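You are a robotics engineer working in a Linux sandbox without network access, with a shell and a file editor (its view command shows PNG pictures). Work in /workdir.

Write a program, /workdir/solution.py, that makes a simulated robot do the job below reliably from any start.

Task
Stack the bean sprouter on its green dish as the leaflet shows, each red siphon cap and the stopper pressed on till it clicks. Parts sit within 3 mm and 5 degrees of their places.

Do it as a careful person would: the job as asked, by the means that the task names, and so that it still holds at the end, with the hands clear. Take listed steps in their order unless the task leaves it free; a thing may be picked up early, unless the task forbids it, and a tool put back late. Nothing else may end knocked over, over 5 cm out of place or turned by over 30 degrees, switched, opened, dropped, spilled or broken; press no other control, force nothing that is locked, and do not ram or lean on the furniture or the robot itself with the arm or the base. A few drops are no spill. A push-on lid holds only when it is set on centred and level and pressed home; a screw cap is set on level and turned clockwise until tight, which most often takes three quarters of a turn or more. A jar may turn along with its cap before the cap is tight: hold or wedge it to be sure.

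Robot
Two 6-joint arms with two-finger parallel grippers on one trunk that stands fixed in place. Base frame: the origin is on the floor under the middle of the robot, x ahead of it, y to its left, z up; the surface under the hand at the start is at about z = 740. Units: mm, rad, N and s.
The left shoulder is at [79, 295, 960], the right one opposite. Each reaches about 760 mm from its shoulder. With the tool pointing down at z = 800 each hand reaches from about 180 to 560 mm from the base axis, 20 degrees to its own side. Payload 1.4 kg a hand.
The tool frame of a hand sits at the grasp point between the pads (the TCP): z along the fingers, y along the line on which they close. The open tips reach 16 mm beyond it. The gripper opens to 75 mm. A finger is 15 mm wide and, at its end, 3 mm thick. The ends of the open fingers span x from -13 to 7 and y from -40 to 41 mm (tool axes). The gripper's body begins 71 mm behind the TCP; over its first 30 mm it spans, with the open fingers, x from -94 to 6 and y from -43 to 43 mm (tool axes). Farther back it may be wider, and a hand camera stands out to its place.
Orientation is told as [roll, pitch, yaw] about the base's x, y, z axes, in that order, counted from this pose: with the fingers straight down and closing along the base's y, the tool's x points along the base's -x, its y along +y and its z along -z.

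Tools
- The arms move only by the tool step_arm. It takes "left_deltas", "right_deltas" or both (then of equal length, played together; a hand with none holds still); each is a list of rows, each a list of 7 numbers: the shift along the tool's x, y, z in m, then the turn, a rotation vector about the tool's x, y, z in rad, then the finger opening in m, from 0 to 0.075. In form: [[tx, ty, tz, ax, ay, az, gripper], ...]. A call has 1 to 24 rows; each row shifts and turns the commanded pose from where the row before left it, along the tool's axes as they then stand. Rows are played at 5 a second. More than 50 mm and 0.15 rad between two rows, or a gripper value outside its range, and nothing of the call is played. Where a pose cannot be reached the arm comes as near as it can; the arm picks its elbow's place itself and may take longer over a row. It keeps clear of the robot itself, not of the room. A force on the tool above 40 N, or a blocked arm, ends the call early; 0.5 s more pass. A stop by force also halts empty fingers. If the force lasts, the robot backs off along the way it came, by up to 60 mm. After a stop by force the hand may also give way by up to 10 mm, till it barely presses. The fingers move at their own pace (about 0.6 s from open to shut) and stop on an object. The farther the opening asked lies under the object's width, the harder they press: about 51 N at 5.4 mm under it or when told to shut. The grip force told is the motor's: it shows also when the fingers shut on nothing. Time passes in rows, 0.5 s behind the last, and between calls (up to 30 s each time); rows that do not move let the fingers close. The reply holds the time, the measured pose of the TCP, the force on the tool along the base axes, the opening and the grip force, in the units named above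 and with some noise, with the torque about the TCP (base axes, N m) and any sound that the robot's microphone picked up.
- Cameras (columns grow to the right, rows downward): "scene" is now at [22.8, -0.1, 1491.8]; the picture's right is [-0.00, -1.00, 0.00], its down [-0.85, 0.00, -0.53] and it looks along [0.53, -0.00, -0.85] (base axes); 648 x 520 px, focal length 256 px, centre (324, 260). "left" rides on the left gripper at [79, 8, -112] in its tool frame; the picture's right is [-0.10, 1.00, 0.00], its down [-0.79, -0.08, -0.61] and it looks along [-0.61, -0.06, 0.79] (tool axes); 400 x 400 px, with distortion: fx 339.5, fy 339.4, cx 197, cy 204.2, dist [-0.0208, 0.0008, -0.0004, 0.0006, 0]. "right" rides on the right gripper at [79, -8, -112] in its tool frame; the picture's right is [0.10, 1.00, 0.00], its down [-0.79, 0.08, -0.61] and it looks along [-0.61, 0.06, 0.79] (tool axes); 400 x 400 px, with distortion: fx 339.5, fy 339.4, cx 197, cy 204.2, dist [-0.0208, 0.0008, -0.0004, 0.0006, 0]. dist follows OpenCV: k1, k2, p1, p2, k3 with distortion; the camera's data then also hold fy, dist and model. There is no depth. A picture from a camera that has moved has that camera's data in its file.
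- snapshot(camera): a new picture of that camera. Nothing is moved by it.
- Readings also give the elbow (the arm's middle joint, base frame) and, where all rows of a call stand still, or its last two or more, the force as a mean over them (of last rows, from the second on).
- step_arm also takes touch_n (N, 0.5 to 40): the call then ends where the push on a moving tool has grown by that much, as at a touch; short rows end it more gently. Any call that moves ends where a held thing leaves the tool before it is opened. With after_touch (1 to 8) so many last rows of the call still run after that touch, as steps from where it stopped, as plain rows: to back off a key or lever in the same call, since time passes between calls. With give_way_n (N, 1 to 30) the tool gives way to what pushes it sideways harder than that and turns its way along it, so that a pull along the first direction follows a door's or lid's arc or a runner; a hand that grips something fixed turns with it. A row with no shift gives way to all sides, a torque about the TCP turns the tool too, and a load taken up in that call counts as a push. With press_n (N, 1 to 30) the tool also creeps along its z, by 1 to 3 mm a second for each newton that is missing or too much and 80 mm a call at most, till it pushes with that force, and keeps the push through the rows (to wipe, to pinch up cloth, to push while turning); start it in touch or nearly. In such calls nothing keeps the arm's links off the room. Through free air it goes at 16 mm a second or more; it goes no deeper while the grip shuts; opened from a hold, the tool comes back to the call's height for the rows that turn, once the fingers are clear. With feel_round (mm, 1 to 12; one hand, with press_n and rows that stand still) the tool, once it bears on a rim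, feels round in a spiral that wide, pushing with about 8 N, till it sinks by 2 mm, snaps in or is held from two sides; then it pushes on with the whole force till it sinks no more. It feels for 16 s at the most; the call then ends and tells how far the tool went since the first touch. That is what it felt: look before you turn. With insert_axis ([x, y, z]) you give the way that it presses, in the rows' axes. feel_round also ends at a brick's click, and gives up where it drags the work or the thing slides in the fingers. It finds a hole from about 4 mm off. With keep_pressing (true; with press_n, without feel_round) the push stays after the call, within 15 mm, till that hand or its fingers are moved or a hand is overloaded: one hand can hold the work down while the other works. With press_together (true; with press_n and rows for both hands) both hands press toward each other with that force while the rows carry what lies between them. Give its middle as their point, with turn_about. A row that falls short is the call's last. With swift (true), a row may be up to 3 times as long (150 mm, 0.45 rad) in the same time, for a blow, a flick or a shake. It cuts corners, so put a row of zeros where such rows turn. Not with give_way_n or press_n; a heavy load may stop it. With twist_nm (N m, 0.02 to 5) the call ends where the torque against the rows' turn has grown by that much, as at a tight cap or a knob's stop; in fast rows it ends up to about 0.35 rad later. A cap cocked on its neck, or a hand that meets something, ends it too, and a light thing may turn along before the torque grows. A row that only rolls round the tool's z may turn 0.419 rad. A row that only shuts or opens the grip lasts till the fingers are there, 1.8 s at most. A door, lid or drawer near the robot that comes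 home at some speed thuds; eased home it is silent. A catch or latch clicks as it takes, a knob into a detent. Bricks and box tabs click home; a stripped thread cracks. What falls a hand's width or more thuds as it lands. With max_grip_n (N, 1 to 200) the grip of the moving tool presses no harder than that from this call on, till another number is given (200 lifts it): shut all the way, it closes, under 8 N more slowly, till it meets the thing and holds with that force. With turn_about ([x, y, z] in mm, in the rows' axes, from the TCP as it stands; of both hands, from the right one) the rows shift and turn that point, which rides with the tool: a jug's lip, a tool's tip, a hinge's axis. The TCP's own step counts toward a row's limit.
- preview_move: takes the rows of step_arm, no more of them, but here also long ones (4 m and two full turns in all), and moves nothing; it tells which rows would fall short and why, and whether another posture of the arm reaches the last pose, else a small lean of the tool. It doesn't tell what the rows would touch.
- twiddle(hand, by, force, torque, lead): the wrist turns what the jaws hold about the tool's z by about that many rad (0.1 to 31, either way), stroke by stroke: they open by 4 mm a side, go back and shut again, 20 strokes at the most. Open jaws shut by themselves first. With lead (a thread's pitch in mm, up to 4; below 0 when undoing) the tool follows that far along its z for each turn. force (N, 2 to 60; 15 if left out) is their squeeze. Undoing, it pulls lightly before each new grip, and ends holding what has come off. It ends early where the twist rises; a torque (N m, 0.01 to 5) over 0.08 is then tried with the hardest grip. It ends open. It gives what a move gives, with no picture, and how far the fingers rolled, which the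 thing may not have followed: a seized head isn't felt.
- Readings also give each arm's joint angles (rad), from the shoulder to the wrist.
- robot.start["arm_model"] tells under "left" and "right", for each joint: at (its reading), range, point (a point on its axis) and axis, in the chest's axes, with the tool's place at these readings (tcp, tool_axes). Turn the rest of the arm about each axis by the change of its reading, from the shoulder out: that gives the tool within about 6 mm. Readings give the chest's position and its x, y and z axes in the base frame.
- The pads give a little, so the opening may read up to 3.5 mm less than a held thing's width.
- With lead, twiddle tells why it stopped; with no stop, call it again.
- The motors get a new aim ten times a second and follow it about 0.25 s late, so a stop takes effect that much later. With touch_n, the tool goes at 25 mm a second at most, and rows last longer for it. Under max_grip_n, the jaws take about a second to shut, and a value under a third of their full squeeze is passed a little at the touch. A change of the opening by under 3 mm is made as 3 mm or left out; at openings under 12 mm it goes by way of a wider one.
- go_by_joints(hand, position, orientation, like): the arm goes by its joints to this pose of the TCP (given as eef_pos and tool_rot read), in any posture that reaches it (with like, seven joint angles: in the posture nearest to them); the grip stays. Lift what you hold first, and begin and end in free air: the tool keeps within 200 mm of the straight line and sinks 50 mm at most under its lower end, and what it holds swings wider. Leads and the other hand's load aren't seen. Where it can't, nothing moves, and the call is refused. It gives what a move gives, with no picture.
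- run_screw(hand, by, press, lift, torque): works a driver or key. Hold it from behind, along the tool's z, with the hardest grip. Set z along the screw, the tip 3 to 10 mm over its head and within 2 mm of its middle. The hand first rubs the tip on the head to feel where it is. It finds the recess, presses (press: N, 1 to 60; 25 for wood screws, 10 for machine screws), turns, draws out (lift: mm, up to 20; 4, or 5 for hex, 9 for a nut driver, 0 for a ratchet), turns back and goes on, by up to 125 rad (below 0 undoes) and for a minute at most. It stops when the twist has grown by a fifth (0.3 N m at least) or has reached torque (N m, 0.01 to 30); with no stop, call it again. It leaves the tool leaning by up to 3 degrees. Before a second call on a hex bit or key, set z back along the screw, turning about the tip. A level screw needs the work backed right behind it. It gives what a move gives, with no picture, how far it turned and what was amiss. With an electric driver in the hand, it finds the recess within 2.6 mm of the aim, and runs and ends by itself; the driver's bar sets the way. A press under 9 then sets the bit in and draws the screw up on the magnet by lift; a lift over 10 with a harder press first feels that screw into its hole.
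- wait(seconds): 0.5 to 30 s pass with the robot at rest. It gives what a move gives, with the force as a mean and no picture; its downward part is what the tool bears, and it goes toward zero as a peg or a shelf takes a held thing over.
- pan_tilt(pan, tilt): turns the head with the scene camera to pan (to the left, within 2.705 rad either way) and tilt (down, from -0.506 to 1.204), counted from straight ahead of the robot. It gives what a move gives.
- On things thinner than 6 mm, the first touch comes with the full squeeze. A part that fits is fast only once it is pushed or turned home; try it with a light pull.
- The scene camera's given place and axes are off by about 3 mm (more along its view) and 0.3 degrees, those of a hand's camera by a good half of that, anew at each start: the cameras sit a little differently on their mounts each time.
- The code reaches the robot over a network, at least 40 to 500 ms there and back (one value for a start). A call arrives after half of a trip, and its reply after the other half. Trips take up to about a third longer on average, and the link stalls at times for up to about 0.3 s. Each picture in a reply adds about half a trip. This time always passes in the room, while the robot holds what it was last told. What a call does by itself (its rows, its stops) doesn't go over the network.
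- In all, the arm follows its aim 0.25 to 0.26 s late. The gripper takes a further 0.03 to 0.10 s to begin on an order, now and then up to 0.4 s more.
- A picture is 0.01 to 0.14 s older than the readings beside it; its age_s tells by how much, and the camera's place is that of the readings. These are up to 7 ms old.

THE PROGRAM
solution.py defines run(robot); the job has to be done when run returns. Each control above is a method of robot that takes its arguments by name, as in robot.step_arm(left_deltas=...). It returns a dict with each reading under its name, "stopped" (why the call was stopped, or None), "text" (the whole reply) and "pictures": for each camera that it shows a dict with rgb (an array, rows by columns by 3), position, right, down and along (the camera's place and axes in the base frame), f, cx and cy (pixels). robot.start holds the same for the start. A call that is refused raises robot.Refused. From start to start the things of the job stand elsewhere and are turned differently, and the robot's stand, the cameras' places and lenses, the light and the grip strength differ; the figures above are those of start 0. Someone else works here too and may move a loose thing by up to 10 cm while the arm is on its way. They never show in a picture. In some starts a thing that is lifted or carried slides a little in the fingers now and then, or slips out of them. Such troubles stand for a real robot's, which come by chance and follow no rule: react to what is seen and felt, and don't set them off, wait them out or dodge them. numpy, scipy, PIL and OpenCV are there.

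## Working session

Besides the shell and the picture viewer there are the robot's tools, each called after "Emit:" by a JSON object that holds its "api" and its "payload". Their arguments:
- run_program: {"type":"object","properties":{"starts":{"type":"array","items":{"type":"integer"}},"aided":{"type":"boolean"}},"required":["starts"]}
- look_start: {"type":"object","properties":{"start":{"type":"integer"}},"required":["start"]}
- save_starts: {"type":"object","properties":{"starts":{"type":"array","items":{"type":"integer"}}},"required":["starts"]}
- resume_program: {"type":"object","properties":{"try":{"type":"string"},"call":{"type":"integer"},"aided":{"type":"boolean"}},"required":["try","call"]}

Start 0 reads:
clock: 0.0
left_eef_pos: [326.7, 221.2, 1008.1]
left_tool_rot: [-0.004, -0.002, -0.002]
left_contact_force: [0.6, 0.2, -0.8]
left_ft_torque: [0.01, 0.01, 0.04]
left_finger_gap: 75.0
left_grasp_force: 0.1
left_joint angles: [0.248, 0.188, 0.0, 1.508, 1.443, 1.569, 0.246]
left_elbow: [127.1, 283.0, 1218.9]
right_eef_pos: [268.0, -54.1, 960.2]
right_tool_rot: [0.0, -0.003, 0.003]
right_contact_force: [-0.3, -1.0, -0.3]
right_ft_torque: [0.02, -0.03, 0.02]
right_finger_gap: 75.0
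right_grasp_force: 0.0
right_joint angles: [0.775, 0.305, 0.0, 1.55, 1.285, 1.573, 0.771]
right_elbow: [131.0, -230.0, 1212.1]
chest position: [-0.0, 0.0, 959.9]
chest axes: [[1.0, 0.0, 0.0], [0.0, 1.0, 0.0], [0.0, 0.0, 1.0]]
head pan, tilt: [-0.002, 1.014]
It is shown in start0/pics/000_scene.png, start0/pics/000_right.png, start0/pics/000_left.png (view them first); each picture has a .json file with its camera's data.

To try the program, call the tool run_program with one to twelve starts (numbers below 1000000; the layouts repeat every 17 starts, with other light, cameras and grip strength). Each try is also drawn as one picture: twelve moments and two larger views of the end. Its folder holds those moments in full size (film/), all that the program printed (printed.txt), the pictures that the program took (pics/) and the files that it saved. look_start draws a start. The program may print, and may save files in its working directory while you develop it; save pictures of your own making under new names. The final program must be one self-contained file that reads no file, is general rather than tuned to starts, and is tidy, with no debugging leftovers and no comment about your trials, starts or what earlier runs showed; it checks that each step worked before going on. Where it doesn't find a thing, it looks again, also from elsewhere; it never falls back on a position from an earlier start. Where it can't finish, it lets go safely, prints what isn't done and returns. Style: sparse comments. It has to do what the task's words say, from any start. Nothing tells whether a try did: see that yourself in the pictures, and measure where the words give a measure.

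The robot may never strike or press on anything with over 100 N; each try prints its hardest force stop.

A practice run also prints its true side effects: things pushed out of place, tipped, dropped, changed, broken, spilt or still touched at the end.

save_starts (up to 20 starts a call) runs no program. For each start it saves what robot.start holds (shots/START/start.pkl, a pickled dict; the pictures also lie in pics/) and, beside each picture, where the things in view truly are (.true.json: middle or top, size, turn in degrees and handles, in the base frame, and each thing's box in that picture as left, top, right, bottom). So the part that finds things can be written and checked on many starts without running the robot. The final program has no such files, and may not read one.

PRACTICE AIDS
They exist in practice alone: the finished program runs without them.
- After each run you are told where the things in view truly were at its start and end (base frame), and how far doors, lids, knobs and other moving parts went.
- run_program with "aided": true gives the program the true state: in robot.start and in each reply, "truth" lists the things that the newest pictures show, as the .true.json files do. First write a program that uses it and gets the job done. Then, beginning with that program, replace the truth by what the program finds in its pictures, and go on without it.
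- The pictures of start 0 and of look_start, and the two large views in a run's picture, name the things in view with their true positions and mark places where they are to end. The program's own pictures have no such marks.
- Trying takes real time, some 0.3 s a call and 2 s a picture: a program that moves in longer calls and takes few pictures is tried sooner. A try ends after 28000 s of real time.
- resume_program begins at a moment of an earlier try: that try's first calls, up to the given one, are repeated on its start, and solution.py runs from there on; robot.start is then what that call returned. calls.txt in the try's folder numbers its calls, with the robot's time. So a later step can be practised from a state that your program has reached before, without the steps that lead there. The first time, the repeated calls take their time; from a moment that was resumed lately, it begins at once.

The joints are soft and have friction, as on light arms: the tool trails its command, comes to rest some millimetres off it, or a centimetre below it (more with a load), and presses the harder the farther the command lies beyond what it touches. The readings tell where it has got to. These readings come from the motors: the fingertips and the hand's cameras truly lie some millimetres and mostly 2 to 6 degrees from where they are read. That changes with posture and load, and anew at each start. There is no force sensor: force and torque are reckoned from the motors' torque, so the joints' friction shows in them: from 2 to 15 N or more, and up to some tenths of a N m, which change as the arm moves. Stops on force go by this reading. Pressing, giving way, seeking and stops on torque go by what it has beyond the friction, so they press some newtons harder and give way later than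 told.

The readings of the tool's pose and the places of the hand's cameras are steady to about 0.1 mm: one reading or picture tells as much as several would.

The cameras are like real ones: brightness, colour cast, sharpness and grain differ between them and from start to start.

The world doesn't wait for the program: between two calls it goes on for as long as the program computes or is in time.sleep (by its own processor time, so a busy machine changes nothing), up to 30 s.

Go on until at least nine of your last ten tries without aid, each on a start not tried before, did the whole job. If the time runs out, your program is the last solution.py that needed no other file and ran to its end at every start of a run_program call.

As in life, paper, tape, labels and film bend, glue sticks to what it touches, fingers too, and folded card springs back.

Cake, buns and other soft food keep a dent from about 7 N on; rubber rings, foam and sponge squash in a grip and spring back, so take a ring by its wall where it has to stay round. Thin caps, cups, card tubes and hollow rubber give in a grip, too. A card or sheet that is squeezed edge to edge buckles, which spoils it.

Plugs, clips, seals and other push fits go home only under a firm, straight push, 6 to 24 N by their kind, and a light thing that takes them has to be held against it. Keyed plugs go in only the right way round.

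```bash
cd /workdir; ls -laR . | head -50; cat start0/pics/*.json; nproc; free -g; python3 -c "import cv2, scipy, numpy; print(cv2.__version__, scipy.__version__, numpy.__version__)"; pip list 2>/dev/null
```

```text
.:
total 16
drwxr-xr-x  4 agent agent 4096 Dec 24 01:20 .
drwxr-xr-x 22 root  root  4096 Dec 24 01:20 ..
drwxr-xr-x  2 agent agent 4096 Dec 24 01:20 pics
drwxr-xr-x  3 agent agent 4096 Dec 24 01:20 start0

./pics:
total 8
drwxr-xr-x 2 agent agent 4096 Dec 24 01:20 .
drwxr-xr-x 4 agent agent 4096 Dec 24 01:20 ..

./start0:
total 12
drwxr-xr-x 3 agent agent 4096 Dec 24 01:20 .
drwxr-xr-x 4 agent agent 4096 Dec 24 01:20 ..
drwxr-xr-x 2 agent agent 4096 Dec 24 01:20 pics

./start0/pics:
total 944
drwxr-xr-x 2 agent agent   4096 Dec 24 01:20 .
drwxr-xr-x 3 agent agent   4096 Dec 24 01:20 ..
-rw-r--r-- 1 agent agent    275 Jan  1  1970 000_left.json
-rw-r--r-- 1 agent agent 186735 Jan  1  1970 000_left.png
-rw-r--r-- 1 agent agent    274 Jan  1  1970 000_right.json
-rw-r--r-- 1 agent agent 228532 Jan  1  1970 000_right.png
-rw-r--r-- 1 agent agent    189 Jan  1  1970 000_scene.json
-rw-r--r-- 1 agent agent 526773 Jan  1  1970 000_scene.png
{"position": [246.9, 230.1, 1121.8], "right": [0.0997, 0.995, -0.0022], "down": [0.786, -0.0775, 0.6133], "along": [0.6101, -0.0628, -0.7898], "f": 339.5, "cx": 197.0, "cy": 204.2, "fy": 339.4, "dist": [-0.0208, 0.0008, -0.0004, 0.0006, 0], "model": "radial", "age_s": 0.022}{"position": [186.8, -62.8, 1072.3], "right": [-0.1009, 0.9949, 0.001], "down": [0.7843, 0.0789, 0.6154], "along": [0.6122, 0.0629, -0.7882], "f": 339.5, "cx": 197.0, "cy": 204.2, "fy": 339.4, "dist": [-0.0208, 0.0008, -0.0004, 0.0006, 0], "model": "radial", "age_s": 0.022}{"position": [22.8, -0.1, 1491.8], "right": [-0.0018, -1.0, 0.0], "down": [-0.849, 0.0015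, -0.5283], "along": [0.5283, -0.001, -0.849], "f": 255.8, "cx": 324.0, "cy": 260.0, "age_s": 0.023}2
               total        used        free      shared  buff/cache   available
Mem:               3           0           3           0           0           3
Swap:              0           0           0
4.12.0 1.16.1 2.3.5
```

View /workdir/start0/pics/000_scene.png

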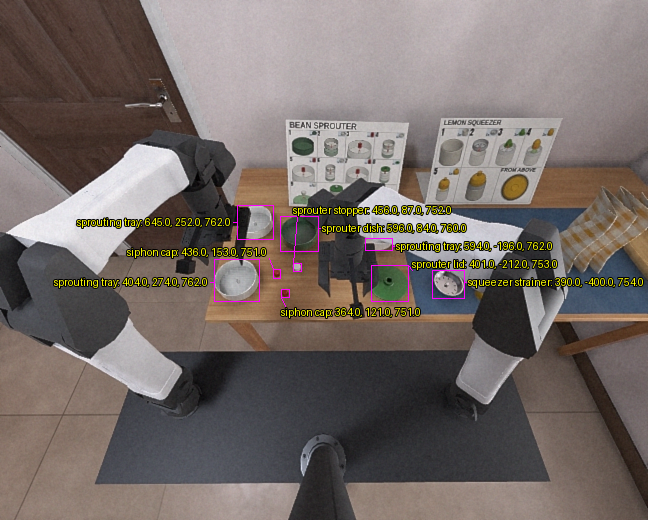

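View /workdir/start0/pics/000_right.png

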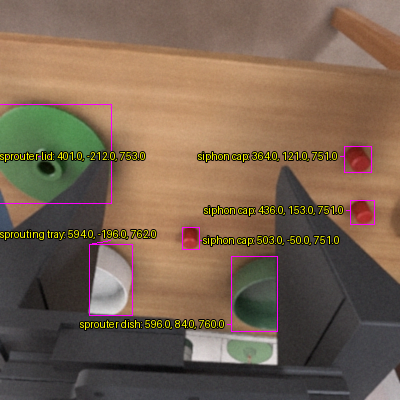

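View /workdir/start0/pics/000_left.png

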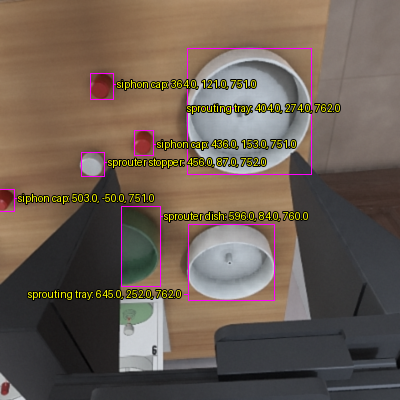

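Emit:
{"api": "save_starts", "payload": {"starts": [0,1,2,3,4,5,6,7,8,9,10,11,12,13,14,15,16]}}

```text
shots/0: start.pkl, pics/000_scene.true.json, pics/000_right.true.json, pics/000_left.true.json
shots/1: start.pkl, pics/000_scene.true.json, pics/000_right.true.json, pics/000_left.true.json
shots/2: start.pkl, pics/000_scene.true.json, pics/000_right.true.json, pics/000_left.true.json
shots/3: start.pkl, pics/000_scene.true.json, pics/000_right.true.json, pics/000_left.true.json
shots/4: start.pkl, pics/000_scene.true.json, pics/000_right.true.json, pics/000_left.true.json
shots/5: start.pkl, pics/000_scene.true.json, pics/000_right.true.json, pics/000_left.true.json
shots/6: start.pkl, pics/000_scene.true.json, pics/000_right.true.json, pics/000_left.true.json
shots/7: start.pkl, pics/000_scene.true.json, pics/000_right.true.json, pics/000_left.true.json
shots/8: start.pkl, pics/000_scene.true.json, pics/000_right.true.json, pics/000_left.true.json
shots/9: start.pkl, pics/000_scene.true.json, pics/000_right.true.json, pics/000_left.true.json
shots/10: start.pkl, pics/000_scene.true.json, pics/000_right.true.json, pics/000_left.true.json
shots/11: start.pkl, pics/000_scene.true.json, pics/000_right.true.json, pics/000_left.true.json
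shots/12: start.pkl, pics/000_scene.true.json, pics/000_right.true.json, pics/000_left.true.json
shots/13: start.pkl, pics/000_scene.true.json, pics/000_right.true.json, pics/000_left.true.json
shots/14: start.pkl, pics/000_scene.true.json, pics/000_right.true.json, pics/000_left.true.json
shots/15: start.pkl, pics/000_scene.true.json, pics/000_right.true.json, pics/000_left.true.json
shots/16: start.pkl, pics/000_scene.true.json, pics/000_right.true.json, pics/000_left.true.json
```

```bash
cd /workdir; ls -R shots | head -40; cat shots/0/pics/*scene*.true.json
```

```text
shots:
0
1
10
11
12
13
14
15
16
2
3
4
5
6
7
8
9

shots/0:
pics
start.pkl

shots/0/pics:
000_left.json
000_left.png
000_left.true.json
000_right.json
000_right.png
000_right.true.json
000_scene.json
000_scene.png
000_scene.true.json

shots/1:
pics
start.pkl

shots/1/pics:
000_left.json
{"time_s": 0.0, "things": [{"name": "sprouter dish", "centre": [596.0, 84.0, 760.0], "size": [132.0, 132.0, 40.0], "yaw": -179.0, "tilt": 0, "foot_top_z": [740.0, 780.0], "box": [280, 216, 318, 251]}, {"name": "sprouting tray", "centre": [404.0, 274.0, 762.0], "size": [132.0, 132.0, 44.0], "yaw": -109.0, "tilt": 0, "foot_top_z": [740.0, 784.0], "box": [214, 259, 259, 301]}, {"name": "sprouting tray", "centre": [645.0, 252.0, 762.0], "size": [132.0, 132.0, 44.0], "yaw": 70.0, "tilt": 0, "foot_top_z": [740.0, 784.0], "box": [237, 205, 273, 239]}, {"name": "sprouting tray", "centre": [594.0, -196.0, 762.0], "size": [132.0, 132.0, 44.0], "yaw": 13.0, "tilt": 0, "foot_top_z": [740.0, 784.0], "box": [365, 238, 392, 250]}, {"name": "sprouter lid", "centre": [401.0, -212.0, 753.0], "size": [132.0, 132.0, 26.0], "yaw": 124.0, "tilt": 0, "foot_top_z": [740.0, 766.0], "box": [371, 265, 408, 301]}, {"name": "siphon cap", "centre":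 [436.0, 153.0, 751.0], "size": [22.0, 21.0, 23.0], "yaw": -67.0, "tilt": 0, "foot_top_z": [740.0, 763.0], "box": [273, 269, 280, 278]}, {"name": "siphon cap", "centre": [364.0, 121.0, 751.0], "size": [22.0, 21.0, 23.0], "yaw": 53.0, "tilt": 0, "foot_top_z": [740.0, 763.0], "box": [281, 289, 289, 297]}, {"name": "siphon cap", "centre": [503.0, -50.0, 751.0], "size": [22.0, 21.0, 23.0], "yaw": 4.0, "tilt": 0, "foot_top_z": [740.0, 763.0]}, {"name": "sprouter stopper", "centre": [456.0, 87.0, 752.0], "size": [26.0, 26.0, 24.0], "yaw": 174.0, "tilt": 0, "foot_top_z": [740.0, 764.0], "box": [293, 263, 301, 271]}, {"name": "squeezer strainer", "centre": [390.0, -400.0, 754.0], "size": [91.0, 91.0, 28.0], "yaw": -90.0, "tilt": 0, "foot_top_z": [740.0, 768.0], "box": [432, 270, 464, 298]}]}
```

```bash
cd /workdir; cat > t1.py <<'E'
import pickle, json, numpy as np, cv2
np.set_printoptions(suppress=True, linewidth=200)
s=pickle.load(open('shots/0/start.pkl','rb'))
for k,v in s.items():
    if k!='pictures': print(k, v)
for c,p in s['pictures'].items(): print(c,{k:v for k,v in p.items() if k!='rgb'})
ims=[]
for i in range(17):
    s=pickle.load(open(f'shots/{i}/start.pkl','rb'))
    print('---',i,s['left_eef_pos'],s['right_eef_pos'],s['pictures']['scene']['position'],s['pictures']['scene']['f'],s.get('chest position'))
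    for t in json.load(open(f'shots/{i}/pics/000_scene.true.json'))['things']:
        print('  ',t['name'],t['centre'],t['size'],t['yaw'],t['tilt'],t['foot_top_z'], {k:v for k,v in t.items() if k not in('name','centre','size','yaw','tilt','foot_top_z','box')})
    ims.append(s['pictures']['scene']['rgb'][60:360,100:600,::-1])
ims.append(ims[0]*0)
for j in range(2):
    cv2.imwrite(f'm{j}.png',np.vstack([np.hstack(ims[j*9+r*3:j*9+r*3+3]) for r in range(3)]))
E
python3 t1.py
```

```text
stopped None
text clock: 0.0
left_eef_pos: [326.7, 221.2, 1008.1]
left_tool_rot: [-0.004, -0.002, -0.002]
left_contact_force: [0.6, 0.2, -0.8]
left_ft_torque: [0.01, 0.01, 0.04]
left_finger_gap: 75.0
left_grasp_force: 0.1
left_joint angles: [0.248, 0.188, 0.0, 1.508, 1.443, 1.569, 0.246]
left_elbow: [127.1, 283.0, 1218.9]
right_eef_pos: [268.0, -54.1, 960.2]
right_tool_rot: [0.0, -0.003, 0.003]
right_contact_force: [-0.3, -1.0, -0.3]
right_ft_torque: [0.02, -0.03, 0.02]
right_finger_gap: 75.0
right_grasp_force: 0.0
right_joint angles: [0.775, 0.305, 0.0, 1.55, 1.285, 1.573, 0.771]
right_elbow: [131.0, -230.0, 1212.1]
chest position: [-0.0, 0.0, 959.9]
chest axes: [[1.0, 0.0, 0.0], [0.0, 1.0, 0.0], [0.0, 0.0, 1.0]]
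head pan, tilt: [-0.002, 1.014]
clock 0.0
left_eef_pos [326.7, 221.2, 1008.1]
left_tool_rot [-0.004, -0.002, -0.002]
left_contact_force [0.6, 0.2, -0.8]
left_ft_torque [0.01, 0.01, 0.04]
left_finger_gap 75.0
left_grasp_force 0.1
left_joint angles [0.248, 0.188, 0.0, 1.508, 1.443, 1.569, 0.246]
left_elbow [127.1, 283.0, 1218.9]
right_eef_pos [268.0, -54.1, 960.2]
right_tool_rot [0.0, -0.003, 0.003]
right_contact_force [-0.3, -1.0, -0.3]
right_ft_torque [0.02, -0.03, 0.02]
right_finger_gap 75.0
right_grasp_force 0.0
right_joint angles [0.775, 0.305, 0.0, 1.55, 1.285, 1.573, 0.771]
right_elbow [131.0, -230.0, 1212.1]
chest position [-0.0, 0.0, 959.9]
chest axes [[1.0, 0.0, 0.0], [0.0, 1.0, 0.0], [0.0, 0.0, 1.0]]
head pan, tilt [-0.002, 1.014]
arm_model {'left': {'at': [0.24784, 0.1885, 0.0, 1.50744, 1.44339, 1.56853, 0.24644], 'range': [[-2.58309, 3.01942], [-1.53589, 2.05949], [0.0, 0.0], [0.03491, 3.05433], [-1.53589, 1.53589], [0.03491, 3.10669], [-2.05949, 2.05949]], 'point': [[60.0, 300.0, -40.9], [79.4, 295.1, 0.0], [79.4, 295.1, 0.0], [127.3, 282.9, 259.3], [370.3, 221.5, 288.3], [408.7, 211.8, 214.4], [370.5, 221.4, 179.0]], 'axis': [[0.0, 0.0, -1.0], [0.2452, 0.9695, 0.0], [0.0, 0.0, 0.0], [0.2452, 0.9695, 0.0], [0.2452, 0.9695, 0.0], [0.9695, -0.2452, 0.0023], [-0.0016, 0.0028, 1.0]], 'slides': [False, False, False, False, False, False, False], 'tcp': [326.7, 221.1, 47.9], 'tool_axes': [[-1.0, 0.0014, -0.0016], [0.0014, 1.0, -0.0028], [0.0016, -0.0028, -1.0]]}, 'right': {'at': [0.7751, 0.30526, 0.0, 1.54898, 1.28386, 1.57341, 0.77074], 'range': [[-2.58309, 3.01942], [-1.53589, 2.05949], [0.0, 0.0], [0.03491, 3.05433], [-1.53589, 1.53589], [0.03491, 3.10669], [-2.05949, 2.05949]], 'point': [[60.0, -300.0, -40.9], [74.3, -286.0, 0.0], [74.3, -286.0, 0.0], [130.9, -230.5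, 251.8], [311.0, -54.1, 240.9], [339.4, -26.3, 167.0], [311.3, -53.9, 131.6]], 'axis': [[0.0, 0.0, 1.0], [-0.6998, 0.7144, 0.0], [0.0, 0.0, 0.0], [-0.6998, 0.7144, 0.0], [-0.6998, 0.7144, 0.0], [-0.7144, -0.6998, -0.0034], [0.0043, 0.0005, -1.0]], 'slides': [False, False, False, False, False, False, False], 'tcp': [267.9, -54.1, 0.4], 'tool_axes': [[-1.0, -0.0042, -0.0043], [-0.0042, 1.0, 0.0005], [0.0043, 0.0005, -1.0]]}}
scene {'position': array([  22.8,   -0.1, 1491.8]), 'right': array([-0.0018, -1.    ,  0.    ]), 'down': array([-0.849 ,  0.0015, -0.5283]), 'along': array([ 0.5283, -0.001 , -0.849 ]), 'f': 255.8, 'cx': 324.0, 'cy': 260.0, 'age_s': 0.023}
right {'position': array([ 186.8,  -62.8, 1072.3]), 'right': array([-0.1009,  0.9949,  0.001 ]), 'down': array([0.7843, 0.0789, 0.6154]), 'along': array([ 0.6122,  0.0629, -0.7882]), 'f': 339.5, 'cx': 197.0, 'cy': 204.2, 'fy': 339.4, 'dist': array([-0.0208,  0.0008, -0.0004,  0.0006,  0.    ]), 'model': 'radial', 'age_s': 0.022}
left {'position': array([ 246.9,  230.1, 1121.8]), 'right': array([ 0.0997,  0.995 , -0.0022]), 'down': array([ 0.786 , -0.0775,  0.6133]), 'along': array([ 0.6101, -0.0628, -0.7898]), 'f': 339.5, 'cx': 197.0, 'cy': 204.2, 'fy': 339.4, 'dist': array([-0.0208,  0.0008, -0.0004,  0.0006,  0.    ]), 'model': 'radial', 'age_s': 0.022}
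--- 0 [326.7, 221.2, 1008.1] [268.0, -54.1, 960.2] [  22.8   -0.1 1491.8] 255.8 [-0.0, 0.0, 959.9]
   sprouter dish [596.0, 84.0, 760.0] [132.0, 132.0, 40.0] -179.0 0 [740.0, 780.0] {}
   sprouting tray [404.0, 274.0, 762.0] [132.0, 132.0, 44.0] -109.0 0 [740.0, 784.0] {}
   sprouting tray [645.0, 252.0, 762.0] [132.0, 132.0, 44.0] 70.0 0 [740.0, 784.0] {}
   sprouting tray [594.0, -196.0, 762.0] [132.0, 132.0, 44.0] 13.0 0 [740.0, 784.0] {}
   sprouter lid [401.0, -212.0, 753.0] [132.0, 132.0, 26.0] 124.0 0 [740.0, 766.0] {}
   siphon cap [436.0, 153.0, 751.0] [22.0, 21.0, 23.0] -67.0 0 [740.0, 763.0] {}
   siphon cap [364.0, 121.0, 751.0] [22.0, 21.0, 23.0] 53.0 0 [740.0, 763.0] {}
   siphon cap [503.0, -50.0, 751.0] [22.0, 21.0, 23.0] 4.0 0 [740.0, 763.0] {}
   sprouter stopper [456.0, 87.0, 752.0] [26.0, 26.0, 24.0] 174.0 0 [740.0, 764.0] {}
   squeezer strainer [390.0, -400.0, 754.0] [91.0, 91.0, 28.0] -90.0 0 [740.0, 768.0] {}
--- 1 [351.0, 180.5, 960.7] [307.9, -127.9, 960.5] [  19.    -4.4 1488.1] 254.3 [0.1, -0.1, 960.0]
   sprouter dish [540.0, -38.0, 760.0] [132.0, 132.0, 40.0] 81.0 0 [740.0, 780.0] {}
   sprouting tray [310.0, 171.0, 762.0] [132.0, 132.0, 44.0] -78.0 0 [740.0, 784.0] {}
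   sprouting tray [530.0, 203.0, 762.0] [132.0, 132.0, 44.0] 81.0 0 [740.0, 784.0] {}
   sprouting tray [579.0, -238.0, 762.0] [132.0, 132.0, 44.0] 16.0 0 [740.0, 784.0] {}
   sprouter lid [342.0, -198.0, 753.0] [132.0, 132.0, 26.0] -84.0 0 [740.0, 766.0] {}
   siphon cap [339.0, -89.0, 751.0] [22.0, 21.0, 23.0] -102.0 0 [740.0, 763.0] {}
   siphon cap [332.0, 57.0, 751.0] [22.0, 21.0, 23.0] 108.0 0 [740.0, 763.0] {}
   siphon cap [355.0, -308.0, 751.0] [22.0, 21.0, 23.0] -38.0 0 [740.0, 763.0] {}
   sprouter stopper [386.0, -53.0, 752.0] [26.0, 26.0, 24.0] -134.0 0 [740.0, 764.0] {}
   squeezer strainer [340.0, -450.0, 754.0] [91.0, 91.0, 28.0] -90.0 0 [740.0, 768.0] {}
   squeezer cover [530.0, -460.0, 777.0] [81.0, 81.0, 74.0] -90.0 0 [740.0, 814.0] {}
--- 2 [316.0, 235.3, 1011.5] [268.1, -35.4, 980.8] [  20.6    8.8 1490.1] 277.5 [-0.1, 0.0, 960.1]
   sprouter dish [510.0, 70.0, 760.0] [132.0, 132.0, 40.0] -90.0 0 [740.0, 780.0] {}
   sprouting tray [397.0, 276.0, 762.0] [132.0, 132.0, 44.0] -5.0 0 [740.0, 784.0] {}
   sprouting tray [607.0, 351.0, 762.0] [132.0, 132.0, 44.0] 32.0 0 [740.0, 784.0] {}
   sprouting tray [634.0, -119.0, 762.0] [132.0, 132.0, 44.0] -59.0 0 [740.0, 784.0] {}
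   sprouter lid [425.0, -168.0, 753.0] [132.0, 132.0, 26.0] -179.0 0 [740.0, 766.0] {}
   siphon cap [622.0, 84.0, 751.0] [22.0, 21.0, 23.0] -59.0 0 [740.0, 763.0] {}
   siphon cap [529.0, 217.0, 751.0] [22.0, 21.0, 23.0] -1.0 0 [740.0, 763.0] {}
   siphon cap [699.0, 181.0, 751.0] [22.0, 21.0, 23.0] 168.0 0 [740.0, 763.0] {}
   sprouter stopper [300.0, 100.0, 752.0] [26.0, 26.0, 24.0] 57.0 0 [740.0, 764.0] {}
   squeezer strainer [390.0, -350.0, 754.0] [91.0, 91.0, 28.0] -90.0 0 [740.0, 768.0] {}
--- 3 [354.6, 175.9, 960.3] [323.0, -86.5, 960.7] [  17.9   14.2 1488.4] 290.8 [0.1, -0.2, 960.0]
   sprouter dish [558.0, 103.0, 760.0] [132.0, 132.0, 40.0] -120.0 0 [740.0, 780.0] {}
   sprouting tray [388.0, 312.0, 762.0] [132.0, 132.0, 44.0] 155.0 0 [740.0, 784.0] {}
   sprouting tray [567.0, 326.0, 762.0] [132.0, 132.0, 44.0] -89.0 0 [740.0, 784.0] {}
   sprouting tray [613.0, -101.0, 762.0] [132.0, 132.0, 44.0] 72.0 0 [740.0, 784.0] {}
   sprouter lid [359.0, -115.0, 753.0] [132.0, 132.0, 26.0] 35.0 0 [740.0, 766.0] {}
   siphon cap [559.0, 222.0, 751.0] [22.0, 21.0, 23.0] -178.0 0 [740.0, 763.0] {}
   siphon cap [304.0, 9.0, 751.0] [22.0, 21.0, 23.0] 66.0 0 [740.0, 763.0] {}
   siphon cap [379.0, 91.0, 751.0] [22.0, 21.0, 23.0] 169.0 0 [740.0, 763.0] {}
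   sprouter stopper [488.0, -182.0, 752.0] [26.0, 26.0, 24.0] 96.0 0 [740.0, 764.0] {}
   squeezer strainer [390.0, -350.0, 754.0] [91.0, 91.0, 28.0] -90.0 0 [740.0, 768.0] {}
   squeezer cover [580.0, -360.0, 777.0] [81.0, 81.0, 74.0] -90.0 0 [740.0, 814.0] {}
   lemon cone [360.0, -460.0, 765.0] [47.0, 47.0, 50.0] -90.0 0 [740.0, 790.0] {}
--- 4 [296.4, 153.3, 1014.2] [311.5, -120.6, 960.4] [  26.9   33.1 1506.8] 247.6 [-0.1, 0.1, 960.1]
   sprouter dish [636.0, 54.0, 760.0] [132.0, 132.0, 40.0] 86.0 0 [740.0, 780.0] {}
   sprouting tray [441.0, 295.0, 762.0] [132.0, 132.0, 44.0] 139.0 0 [740.0, 784.0] {}
   sprouting tray [655.0, 274.0, 762.0] [132.0, 132.0, 44.0] -123.0 0 [740.0, 784.0] {}
   sprouting tray [675.0, -137.0, 762.0] [132.0, 132.0, 44.0] 14.0 0 [740.0, 784.0] {}
   sprouter lid [493.0, -154.0, 753.0] [132.0, 132.0, 26.0] 172.0 0 [740.0, 766.0] {}
   siphon cap [410.0, 13.0, 751.0] [22.0, 21.0, 23.0] -157.0 0 [740.0, 763.0] {}
   siphon cap [438.0, 129.0, 751.0] [22.0, 21.0, 23.0] 142.0 0 [740.0, 763.0] {}
   siphon cap [390.0, 81.0, 751.0] [22.0, 21.0, 23.0] -114.0 0 [740.0, 763.0] {}
   sprouter stopper [474.0, 12.0, 752.0] [26.0, 26.0, 24.0] -110.0 0 [740.0, 764.0] {}
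   squeezer strainer [440.0, -350.0, 754.0] [91.0, 91.0, 28.0] -90.0 0 [740.0, 768.0] {}
   lemon cone [410.0, -460.0, 765.0] [47.0, 47.0, 50.0] -90.0 0 [740.0, 790.0] {}
   squeezer cover [630.0, -360.0, 777.0] [81.0, 81.0, 74.0] -90.0 0 [740.0, 814.0] {}
--- 5 [331.8, 214.0, 959.3] [293.8, -412.6, 957.1] [  13.9   13.8 1484.7] 258.9 [-0.1, 0.2, 960.0]
   sprouter dish [511.0, 131.0, 760.0] [132.0, 132.0, 40.0] -90.0 0 [740.0, 780.0] {}
   sprouting tray [394.0, 380.0, 762.0] [132.0, 132.0, 44.0] -3.0 0 [740.0, 784.0] {}
   sprouting tray [584.0, 299.0, 762.0] [132.0, 132.0, 44.0] -106.0 0 [740.0, 784.0] {}
   sprouting tray [646.0, -103.0, 762.0] [132.0, 132.0, 44.0] 106.0 0 [740.0, 784.0] {}
   sprouter lid [375.0, -60.0, 753.0] [132.0, 132.0, 26.0] -112.0 0 [740.0, 766.0] {}
   siphon cap [379.0, 279.0, 751.0] [22.0, 21.0, 23.0] -31.0 0 [740.0, 763.0] {}
   siphon cap [509.0, -21.0, 751.0] [22.0, 21.0, 23.0] -133.0 0 [740.0, 763.0] {}
   siphon cap [526.0, -106.0, 751.0] [22.0, 21.0, 23.0] -88.0 0 [740.0, 763.0] {}
   sprouter stopper [381.0, 193.0, 752.0] [26.0, 26.0, 24.0] 178.0 0 [740.0, 764.0] {}
   lemon cone [360.0, -410.0, 765.0] [47.0, 47.0, 50.0] -90.0 0 [740.0, 790.0] {}
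   lime cone [360.0, -500.0, 757.0] [46.0, 46.0, 35.0] -90.0 0 [740.0, 775.0] {}
   squeezer strainer [390.0, -300.0, 754.0] [91.0, 91.0, 28.0] -90.0 0 [740.0, 768.0] {}
   squeezer jug [480.0, -420.0, 774.0] [91.0, 91.0, 68.0] -90.0 0 [740.0, 808.0] {}
   squeezer cover [580.0, -310.0, 777.0] [81.0, 81.0, 74.0] -90.0 0 [740.0, 814.0] {}
--- 6 [339.9, 201.0, 960.7] [322.5, -83.6, 960.3] [  19.4    5.8 1488.6] 295.2 [0.0, -0.1, 959.9]
   sprouter dish [503.0, 38.0, 760.0] [132.0, 132.0, 40.0] -2.0 0 [740.0, 780.0] {}
   sprouting tray [311.0, 301.0, 762.0] [132.0, 132.0, 44.0] -11.0 0 [740.0, 784.0] {}
   sprouting tray [515.0, 353.0, 762.0] [132.0, 132.0, 44.0] -31.0 0 [740.0, 784.0] {}
   sprouting tray [559.0, -176.0, 762.0] [132.0, 132.0, 44.0] 108.0 0 [740.0, 784.0] {}
   sprouter lid [354.0, -175.0, 753.0] [132.0, 132.0, 26.0] 31.0 0 [740.0, 766.0] {}
   siphon cap [330.0, 38.0, 751.0] [22.0, 21.0, 23.0] -86.0 0 [740.0, 763.0] {}
   siphon cap [622.0, 151.0, 751.0] [22.0, 21.0, 23.0] 18.0 0 [740.0, 763.0] {}
   siphon cap [289.0, 122.0, 751.0] [22.0, 21.0, 23.0] -21.0 0 [740.0, 763.0] {}
   sprouter stopper [407.0, 139.0, 752.0] [26.0, 26.0, 24.0] 153.0 0 [740.0, 764.0] {}
   squeezer strainer [340.0, -350.0, 754.0] [91.0, 91.0, 28.0] -90.0 0 [740.0, 768.0] {}
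   squeezer cover [530.0, -360.0, 777.0] [81.0, 81.0, 74.0] -90.0 0 [740.0, 814.0] {}
   squeezer jug [430.0, -470.0, 774.0] [91.0, 91.0, 68.0] -90.0 0 [740.0, 808.0] {}
--- 7 [313.4, 112.6, 960.8] [336.2, -205.2, 960.9] [  27.6    1.5 1497.6] 258.9 [0.1, 0.4, 960.1]
   sprouter dish [598.0, -52.0, 760.0] [132.0, 132.0, 40.0] 26.0 0 [740.0, 780.0] {}
   sprouting tray [417.0, 121.0, 762.0] [132.0, 132.0, 44.0] 91.0 0 [740.0, 784.0] {}
   sprouting tray [610.0, 233.0, 762.0] [132.0, 132.0, 44.0] 75.0 0 [740.0, 784.0] {}
   sprouting tray [589.0, -241.0, 762.0] [132.0, 132.0, 44.0] -177.0 0 [740.0, 784.0] {}
   sprouter lid [425.0, -307.0, 753.0] [132.0, 132.0, 26.0] 12.0 0 [740.0, 766.0] {}
   siphon cap [468.0, 4.0, 751.0] [22.0, 21.0, 23.0] 100.0 0 [740.0, 763.0] {}
   siphon cap [468.0, -157.0, 751.0] [22.0, 21.0, 23.0] 168.0 0 [740.0, 763.0] {}
   siphon cap [389.0, -50.0, 751.0] [22.0, 21.0, 23.0] 136.0 0 [740.0, 763.0] {}
   sprouter stopper [461.0, -64.0, 752.0] [26.0, 26.0, 24.0] 85.0 0 [740.0, 764.0] {}
   squeezer strainer [440.0, -450.0, 754.0] [91.0, 91.0, 28.0] -90.0 0 [740.0, 768.0] {}
   lemon cone [410.0, -560.0, 765.0] [47.0, 47.0, 50.0] -90.0 0 [740.0, 790.0] {}
   squeezer cover [630.0, -460.0, 777.0] [81.0, 81.0, 74.0] -90.0 0 [740.0, 814.0] {}
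--- 8 [350.8, 180.1, 960.5] [308.2, -125.4, 960.5] [  19.5    2.6 1488.4] 327.3 [-0.1, 0.0, 960.1]
   sprouter dish [547.0, 52.0, 760.0] [132.0, 132.0, 40.0] -67.0 0 [740.0, 780.0] {}
   sprouting tray [302.0, 242.0, 762.0] [132.0, 132.0, 44.0] -5.0 0 [740.0, 784.0] {}
   sprouting tray [524.0, 246.0, 762.0] [132.0, 132.0, 44.0] 26.0 0 [740.0, 784.0] {}
   sprouting tray [523.0, -254.0, 762.0] [132.0, 132.0, 44.0] 92.0 0 [740.0, 784.0] {}
   sprouter lid [344.0, -228.0, 753.0] [132.0, 132.0, 26.0] 73.0 0 [740.0, 766.0] {}
   siphon cap [300.0, -63.0, 751.0] [22.0, 21.0, 23.0] -117.0 0 [740.0, 763.0] {}
   siphon cap [411.0, 123.0, 751.0] [22.0, 21.0, 23.0] 31.0 0 [740.0, 763.0] {}
   siphon cap [341.0, 86.0, 751.0] [22.0, 21.0, 23.0] 129.0 0 [740.0, 763.0] {}
   sprouter stopper [361.0, -23.0, 752.0] [26.0, 26.0, 24.0] 164.0 0 [740.0, 764.0] {}
   squeezer strainer [340.0, -400.0, 754.0] [91.0, 91.0, 28.0] -90.0 0 [740.0, 768.0] {}
   squeezer cover [530.0, -410.0, 777.0] [81.0, 81.0, 74.0] -90.0 0 [740.0, 814.0] {}
   lemon cone [310.0, -510.0, 765.0] [47.0, 47.0, 50.0] -90.0 0 [740.0, 790.0] {}
--- 9 [361.7, 241.0, 960.4] [319.5, -95.0, 960.6] [  19.3    6.  1488.5] 264.9 [-0.0, -0.1, 960.1]
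   sprouter dish [489.0, 106.0, 760.0] [132.0, 132.0, 40.0] -76.0 0 [740.0, 780.0] {}
   sprouting tray [323.0, 291.0, 762.0] [132.0, 132.0, 44.0] 85.0 0 [740.0, 784.0] {}
   sprouting tray [553.0, 305.0, 762.0] [132.0, 132.0, 44.0] 72.0 0 [740.0, 784.0] {}
   sprouting tray [546.0, -150.0, 762.0] [132.0, 132.0, 44.0] 92.0 0 [740.0, 784.0] {}
   sprouter lid [354.0, -188.0, 753.0] [132.0, 132.0, 26.0] -68.0 0 [740.0, 766.0] {}
   siphon cap [486.0, -4.0, 751.0] [22.0, 21.0, 23.0] -173.0 0 [740.0, 763.0] {}
   siphon cap [412.0, -44.0, 751.0] [22.0, 21.0, 23.0] 140.0 0 [740.0, 763.0] {}
   siphon cap [356.0, -23.0, 751.0] [22.0, 21.0, 23.0] -114.0 0 [740.0, 763.0] {}
   sprouter stopper [276.0, -68.0, 752.0] [26.0, 26.0, 24.0] 7.0 0 [740.0, 764.0] {}
   squeezer strainer [340.0, -350.0, 754.0] [91.0, 91.0, 28.0] -90.0 0 [740.0, 768.0] {}
   squeezer cover [530.0, -360.0, 777.0] [81.0, 81.0, 74.0] -90.0 0 [740.0, 814.0] {}
   lemon cone [310.0, -460.0, 765.0] [47.0, 47.0, 50.0] -90.0 0 [740.0, 790.0] {}
   squeezer jug [430.0, -470.0, 774.0] [91.0, 91.0, 68.0] -90.0 0 [740.0, 808.0] {}
   bean sprouter leaflet [759.0, 99.0, 873.0] [420.0, 193.0, 265.0] -93.0 0 [740.0, 1005.0] {}
--- 10 [354.4, 175.4, 960.5] [260.2, -79.4, 987.9] [  18.2   21.5 1490.7] 277.3 [0.1, 0.0, 960.1]
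   sprouter dish [606.0, 71.0, 760.0] [132.0, 132.0, 40.0] 157.0 0 [740.0, 780.0] {}
   sprouting tray [407.0, 368.0, 762.0] [132.0, 132.0, 44.0] 171.0 0 [740.0, 784.0] {}
   sprouting tray [644.0, 333.0, 762.0] [132.0, 132.0, 44.0] 136.0 0 [740.0, 784.0] {}
   sprouting tray [651.0, -122.0, 762.0] [132.0, 132.0, 44.0] -107.0 0 [740.0, 784.0] {}
   sprouter lid [438.0, -135.0, 753.0] [132.0, 132.0, 26.0] 82.0 0 [740.0, 766.0] {}
   siphon cap [522.0, 428.0, 751.0] [22.0, 21.0, 23.0] -168.0 0 [740.0, 763.0] {}
   siphon cap [468.0, 108.0, 751.0] [22.0, 21.0, 23.0] -65.0 0 [740.0, 763.0] {}
   siphon cap [424.0, 109.0, 751.0] [22.0, 21.0, 23.0] 37.0 0 [740.0, 763.0] {}
   sprouter stopper [378.0, 19.0, 752.0] [26.0, 26.0, 24.0] 142.0 0 [740.0, 764.0] {}
   squeezer strainer [440.0, -300.0, 754.0] [91.0, 91.0, 28.0] -90.0 0 [740.0, 768.0] {}
   lemon cone [410.0, -410.0, 765.0] [47.0, 47.0, 50.0] -90.0 0 [740.0, 790.0] {}
--- 11 [320.9, 90.3, 961.1] [324.0, -225.0, 960.6] [  21.3   -9.5 1490.9] 334.9 [0.0, -0.1, 960.0]
   sprouter dish [577.0, -44.0, 760.0] [132.0, 132.0, 40.0] 87.0 0 [740.0, 780.0] {}
   sprouting tray [423.0, 158.0, 762.0] [132.0, 132.0, 44.0] -65.0 0 [740.0, 784.0] {}
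   sprouting tray [617.0, 203.0, 762.0] [132.0, 132.0, 44.0] 96.0 0 [740.0, 784.0] {}
   sprouting tray [642.0, -232.0, 762.0] [132.0, 132.0, 44.0] 8.0 0 [740.0, 784.0] {}
   sprouter lid [383.0, -271.0, 753.0] [132.0, 132.0, 26.0] -155.0 0 [740.0, 766.0] {}
   siphon cap [393.0, -58.0, 751.0] [22.0, 21.0, 23.0] 103.0 0 [740.0, 763.0] {}
   siphon cap [319.0, -41.0, 751.0] [22.0, 21.0, 23.0] -16.0 0 [740.0, 763.0] {}
   siphon cap [400.0, 22.0, 751.0] [22.0, 21.0, 23.0] 48.0 0 [740.0, 763.0] {}
   sprouter stopper [533.0, -227.0, 752.0] [26.0, 26.0, 24.0] -67.0 0 [740.0, 764.0] {}
   squeezer strainer [390.0, -450.0, 754.0] [91.0, 91.0, 28.0] -90.0 0 [740.0, 768.0] {}
   lemon cone [360.0, -560.0, 765.0] [47.0, 47.0, 50.0] -90.0 0 [740.0, 790.0] {}
   squeezer cover [580.0, -460.0, 777.0] [81.0, 81.0, 74.0] -90.0 0 [740.0, 814.0] {}
   squeezer jug [480.0, -570.0, 774.0] [91.0, 91.0, 68.0] -90.0 0 [740.0, 808.0] {}
--- 12 [310.0, 122.4, 988.9] [252.7, -475.2, 960.3] [  24.5   -1.7 1493.7] 280.8 [-0.1, 0.1, 959.9]
   sprouter dish [625.0, 6.0, 760.0] [132.0, 132.0, 40.0] -6.0 0 [740.0, 780.0] {}
   sprouting tray [455.0, 205.0, 762.0] [132.0, 132.0, 44.0] -137.0 0 [740.0, 784.0] {}
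   sprouting tray [670.0, 194.0, 762.0] [132.0, 132.0, 44.0] 77.0 0 [740.0, 784.0] {}
   sprouting tray [662.0, -285.0, 762.0] [132.0, 132.0, 44.0] -43.0 0 [740.0, 784.0] {}
   sprouter lid [462.0, -306.0, 753.0] [132.0, 132.0, 26.0] -17.0 0 [740.0, 766.0] {}
   siphon cap [467.0, -192.0, 751.0] [22.0, 21.0, 23.0] -169.0 0 [740.0, 763.0] {}
   siphon cap [403.0, -137.0, 751.0] [22.0, 21.0, 23.0] 124.0 0 [740.0, 763.0] {}
   siphon cap [510.0, -117.0, 751.0] [22.0, 21.0, 23.0] 154.0 0 [740.0, 763.0] {}
   sprouter stopper [469.0, 40.0, 752.0] [26.0, 26.0, 24.0] 61.0 0 [740.0, 764.0] {}
   lemon cone [410.0, -560.0, 765.0] [47.0, 47.0, 50.0] -90.0 0 [740.0, 790.0] {}
   squeezer strainer [440.0, -450.0, 754.0] [91.0, 91.0, 28.0] -90.0 0 [740.0, 768.0] {}
   lime cone [410.0, -650.0, 757.0] [46.0, 46.0, 35.0] -90.0 0 [740.0, 775.0] {}
   squeezer jug [530.0, -570.0, 774.0] [91.0, 91.0, 68.0] -90.0 0 [740.0, 808.0] {}
   squeezer cover [630.0, -460.0, 777.0] [81.0, 81.0, 74.0] -90.0 0 [740.0, 814.0] {}
--- 13 [302.8, 141.0, 960.1] [316.4, -104.6, 959.6] [  20.     4.7 1489.1] 255.1 [-0.0, -0.1, 959.9]
   sprouter dish [481.0, 45.0, 760.0] [132.0, 132.0, 40.0] -91.0 0 [740.0, 780.0] {}
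   sprouting tray [375.0, 243.0, 762.0] [132.0, 132.0, 44.0] -87.0 0 [740.0, 784.0] {}
   sprouting tray [563.0, 257.0, 762.0] [132.0, 132.0, 44.0] -71.0 0 [740.0, 784.0] {}
   sprouting tray [574.0, -180.0, 762.0] [132.0, 132.0, 44.0] -177.0 0 [740.0, 784.0] {}
   sprouter lid [368.0, -157.0, 753.0] [132.0, 132.0, 26.0] -161.0 0 [740.0, 766.0] {}
   siphon cap [268.0, 27.0, 751.0] [22.0, 21.0, 23.0] 149.0 0 [740.0, 763.0] {}
   siphon cap [619.0, 96.0, 751.0] [22.0, 21.0, 23.0] -31.0 0 [740.0, 763.0] {}
   siphon cap [316.0, 139.0, 751.0] [22.0, 21.0, 23.0] 77.0 0 [740.0, 763.0] {}
   sprouter stopper [586.0, -18.0, 752.0] [26.0, 26.0, 24.0] 117.0 0 [740.0, 764.0] {}
   squeezer strainer [340.0, -350.0, 754.0] [91.0, 91.0, 28.0] -90.0 0 [740.0, 768.0] {}
   squeezer cover [530.0, -360.0, 777.0] [81.0, 81.0, 74.0] -90.0 0 [740.0, 814.0] {}
   lemon cone [310.0, -460.0, 765.0] [47.0, 47.0, 50.0] -90.0 0 [740.0, 790.0] {}
   squeezer jug [430.0, -470.0, 774.0] [91.0, 91.0, 68.0] -90.0 0 [740.0, 808.0] {}
--- 14 [294.8, 157.0, 1016.9] [317.0, -102.1, 959.9] [  21.6   -3.4 1490.6] 328.0 [-0.1, 0.1, 960.2]
   sprouter dish [510.0, 20.0, 760.0] [132.0, 132.0, 40.0] -90.0 0 [740.0, 780.0] {}
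   sprouting tray [376.0, 226.0, 762.0] [132.0, 132.0, 44.0] -88.0 0 [740.0, 784.0] {}
   sprouting tray [570.0, 205.0, 762.0] [132.0, 132.0, 44.0] -90.0 0 [740.0, 784.0] {}
   sprouting tray [626.0, -164.0, 762.0] [132.0, 132.0, 44.0] 111.0 0 [740.0, 784.0] {}
   sprouter lid [383.0, -254.0, 753.0] [132.0, 132.0, 26.0] 174.0 0 [740.0, 766.0] {}
   siphon cap [409.0, 66.0, 751.0] [22.0, 21.0, 23.0] 120.0 0 [740.0, 763.0] {}
   siphon cap [665.0, 63.0, 751.0] [22.0, 21.0, 23.0] -84.0 0 [740.0, 763.0] {}
   sprouter stopper [409.0, -63.0, 752.0] [26.0, 26.0, 24.0] 47.0 0 [740.0, 764.0] {}
   squeezer strainer [390.0, -400.0, 754.0] [91.0, 91.0, 28.0] -90.0 0 [740.0, 768.0] {}
   squeezer cover [580.0, -410.0, 777.0] [81.0, 81.0, 74.0] -90.0 0 [740.0, 814.0] {}
--- 15 [283.6, 428.5, 959.9] [361.5, -215.9, 960.1] [  28.1  -11.7 1499.3] 315.3 [-0.1, 0.1, 959.8]
   sprouter dish [541.0, -96.0, 760.0] [132.0, 132.0, 40.0] -176.0 0 [740.0, 780.0] {}
   sprouting tray [438.0, 152.0, 762.0] [132.0, 132.0, 44.0] 179.0 0 [740.0, 784.0] {}
   sprouting tray [621.0, 137.0, 762.0] [132.0, 132.0, 44.0] 96.0 0 [740.0, 784.0] {}
   sprouting tray [658.0, -318.0, 762.0] [132.0, 132.0, 44.0] -60.0 0 [740.0, 784.0] {}
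   sprouter lid [452.0, -349.0, 753.0] [132.0, 132.0, 26.0] 102.0 0 [740.0, 766.0] {}
   siphon cap [405.0, -171.0, 751.0] [22.0, 21.0, 23.0] 78.0 0 [740.0, 763.0] {}
   siphon cap [403.0, 4.0, 751.0] [22.0, 21.0, 23.0] -105.0 0 [740.0, 763.0] {}
   siphon cap [490.0, 41.0, 751.0] [22.0, 21.0, 23.0] -60.0 0 [740.0, 763.0] {}
   sprouter stopper [435.0, -72.0, 752.0] [26.0, 26.0, 24.0] -93.0 0 [740.0, 764.0] {}
   squeezer strainer [440.0, -500.0, 754.0] [91.0, 91.0, 28.0] -90.0 0 [740.0, 768.0] {}
   squeezer cover [630.0, -510.0, 777.0] [81.0, 81.0, 74.0] -90.0 0 [740.0, 814.0] {}
--- 16 [350.8, 226.5, 960.1] [306.2, -131.5, 960.6] [  19.2   -4.2 1488.3] 302.2 [-0.1, 0.1, 960.1]
   sprouter dish [517.0, 22.0, 760.0] [132.0, 132.0, 40.0] -91.0 0 [740.0, 780.0] {}
   sprouting tray [375.0, 214.0, 762.0] [132.0, 132.0, 44.0] -41.0 0 [740.0, 784.0] {}
   sprouting tray [627.0, 220.0, 762.0] [132.0, 132.0, 44.0] -29.0 0 [740.0, 784.0] {}
   sprouting tray [616.0, -273.0, 762.0] [132.0, 132.0, 44.0] -169.0 0 [740.0, 784.0] {}
   sprouter lid [409.0, -223.0, 753.0] [132.0, 132.0, 26.0] 175.0 0 [740.0, 766.0] {}
   siphon cap [556.0, -148.0, 751.0] [22.0, 21.0, 23.0] 48.0 0 [740.0, 763.0] {}
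   siphon cap [392.0, -2.0, 751.0] [22.0, 21.0, 23.0] -144.0 0 [740.0, 763.0] {}
   siphon cap [604.0, -99.0, 751.0] [22.0, 21.0, 23.0] 70.0 0 [740.0, 763.0] {}
   sprouter stopper [501.0, 144.0, 752.0] [26.0, 26.0, 24.0] 105.0 0 [740.0, 764.0] {}
   squeezer strainer [390.0, -400.0, 754.0] [91.0, 91.0, 28.0] -90.0 0 [740.0, 768.0] {}
   lemon cone [360.0, -510.0, 765.0] [47.0, 47.0, 50.0] -90.0 0 [740.0, 790.0] {}
   squeezer cover [580.0, -410.0, 777.0] [81.0, 81.0, 74.0] -90.0 0 [740.0, 814.0] {}
```

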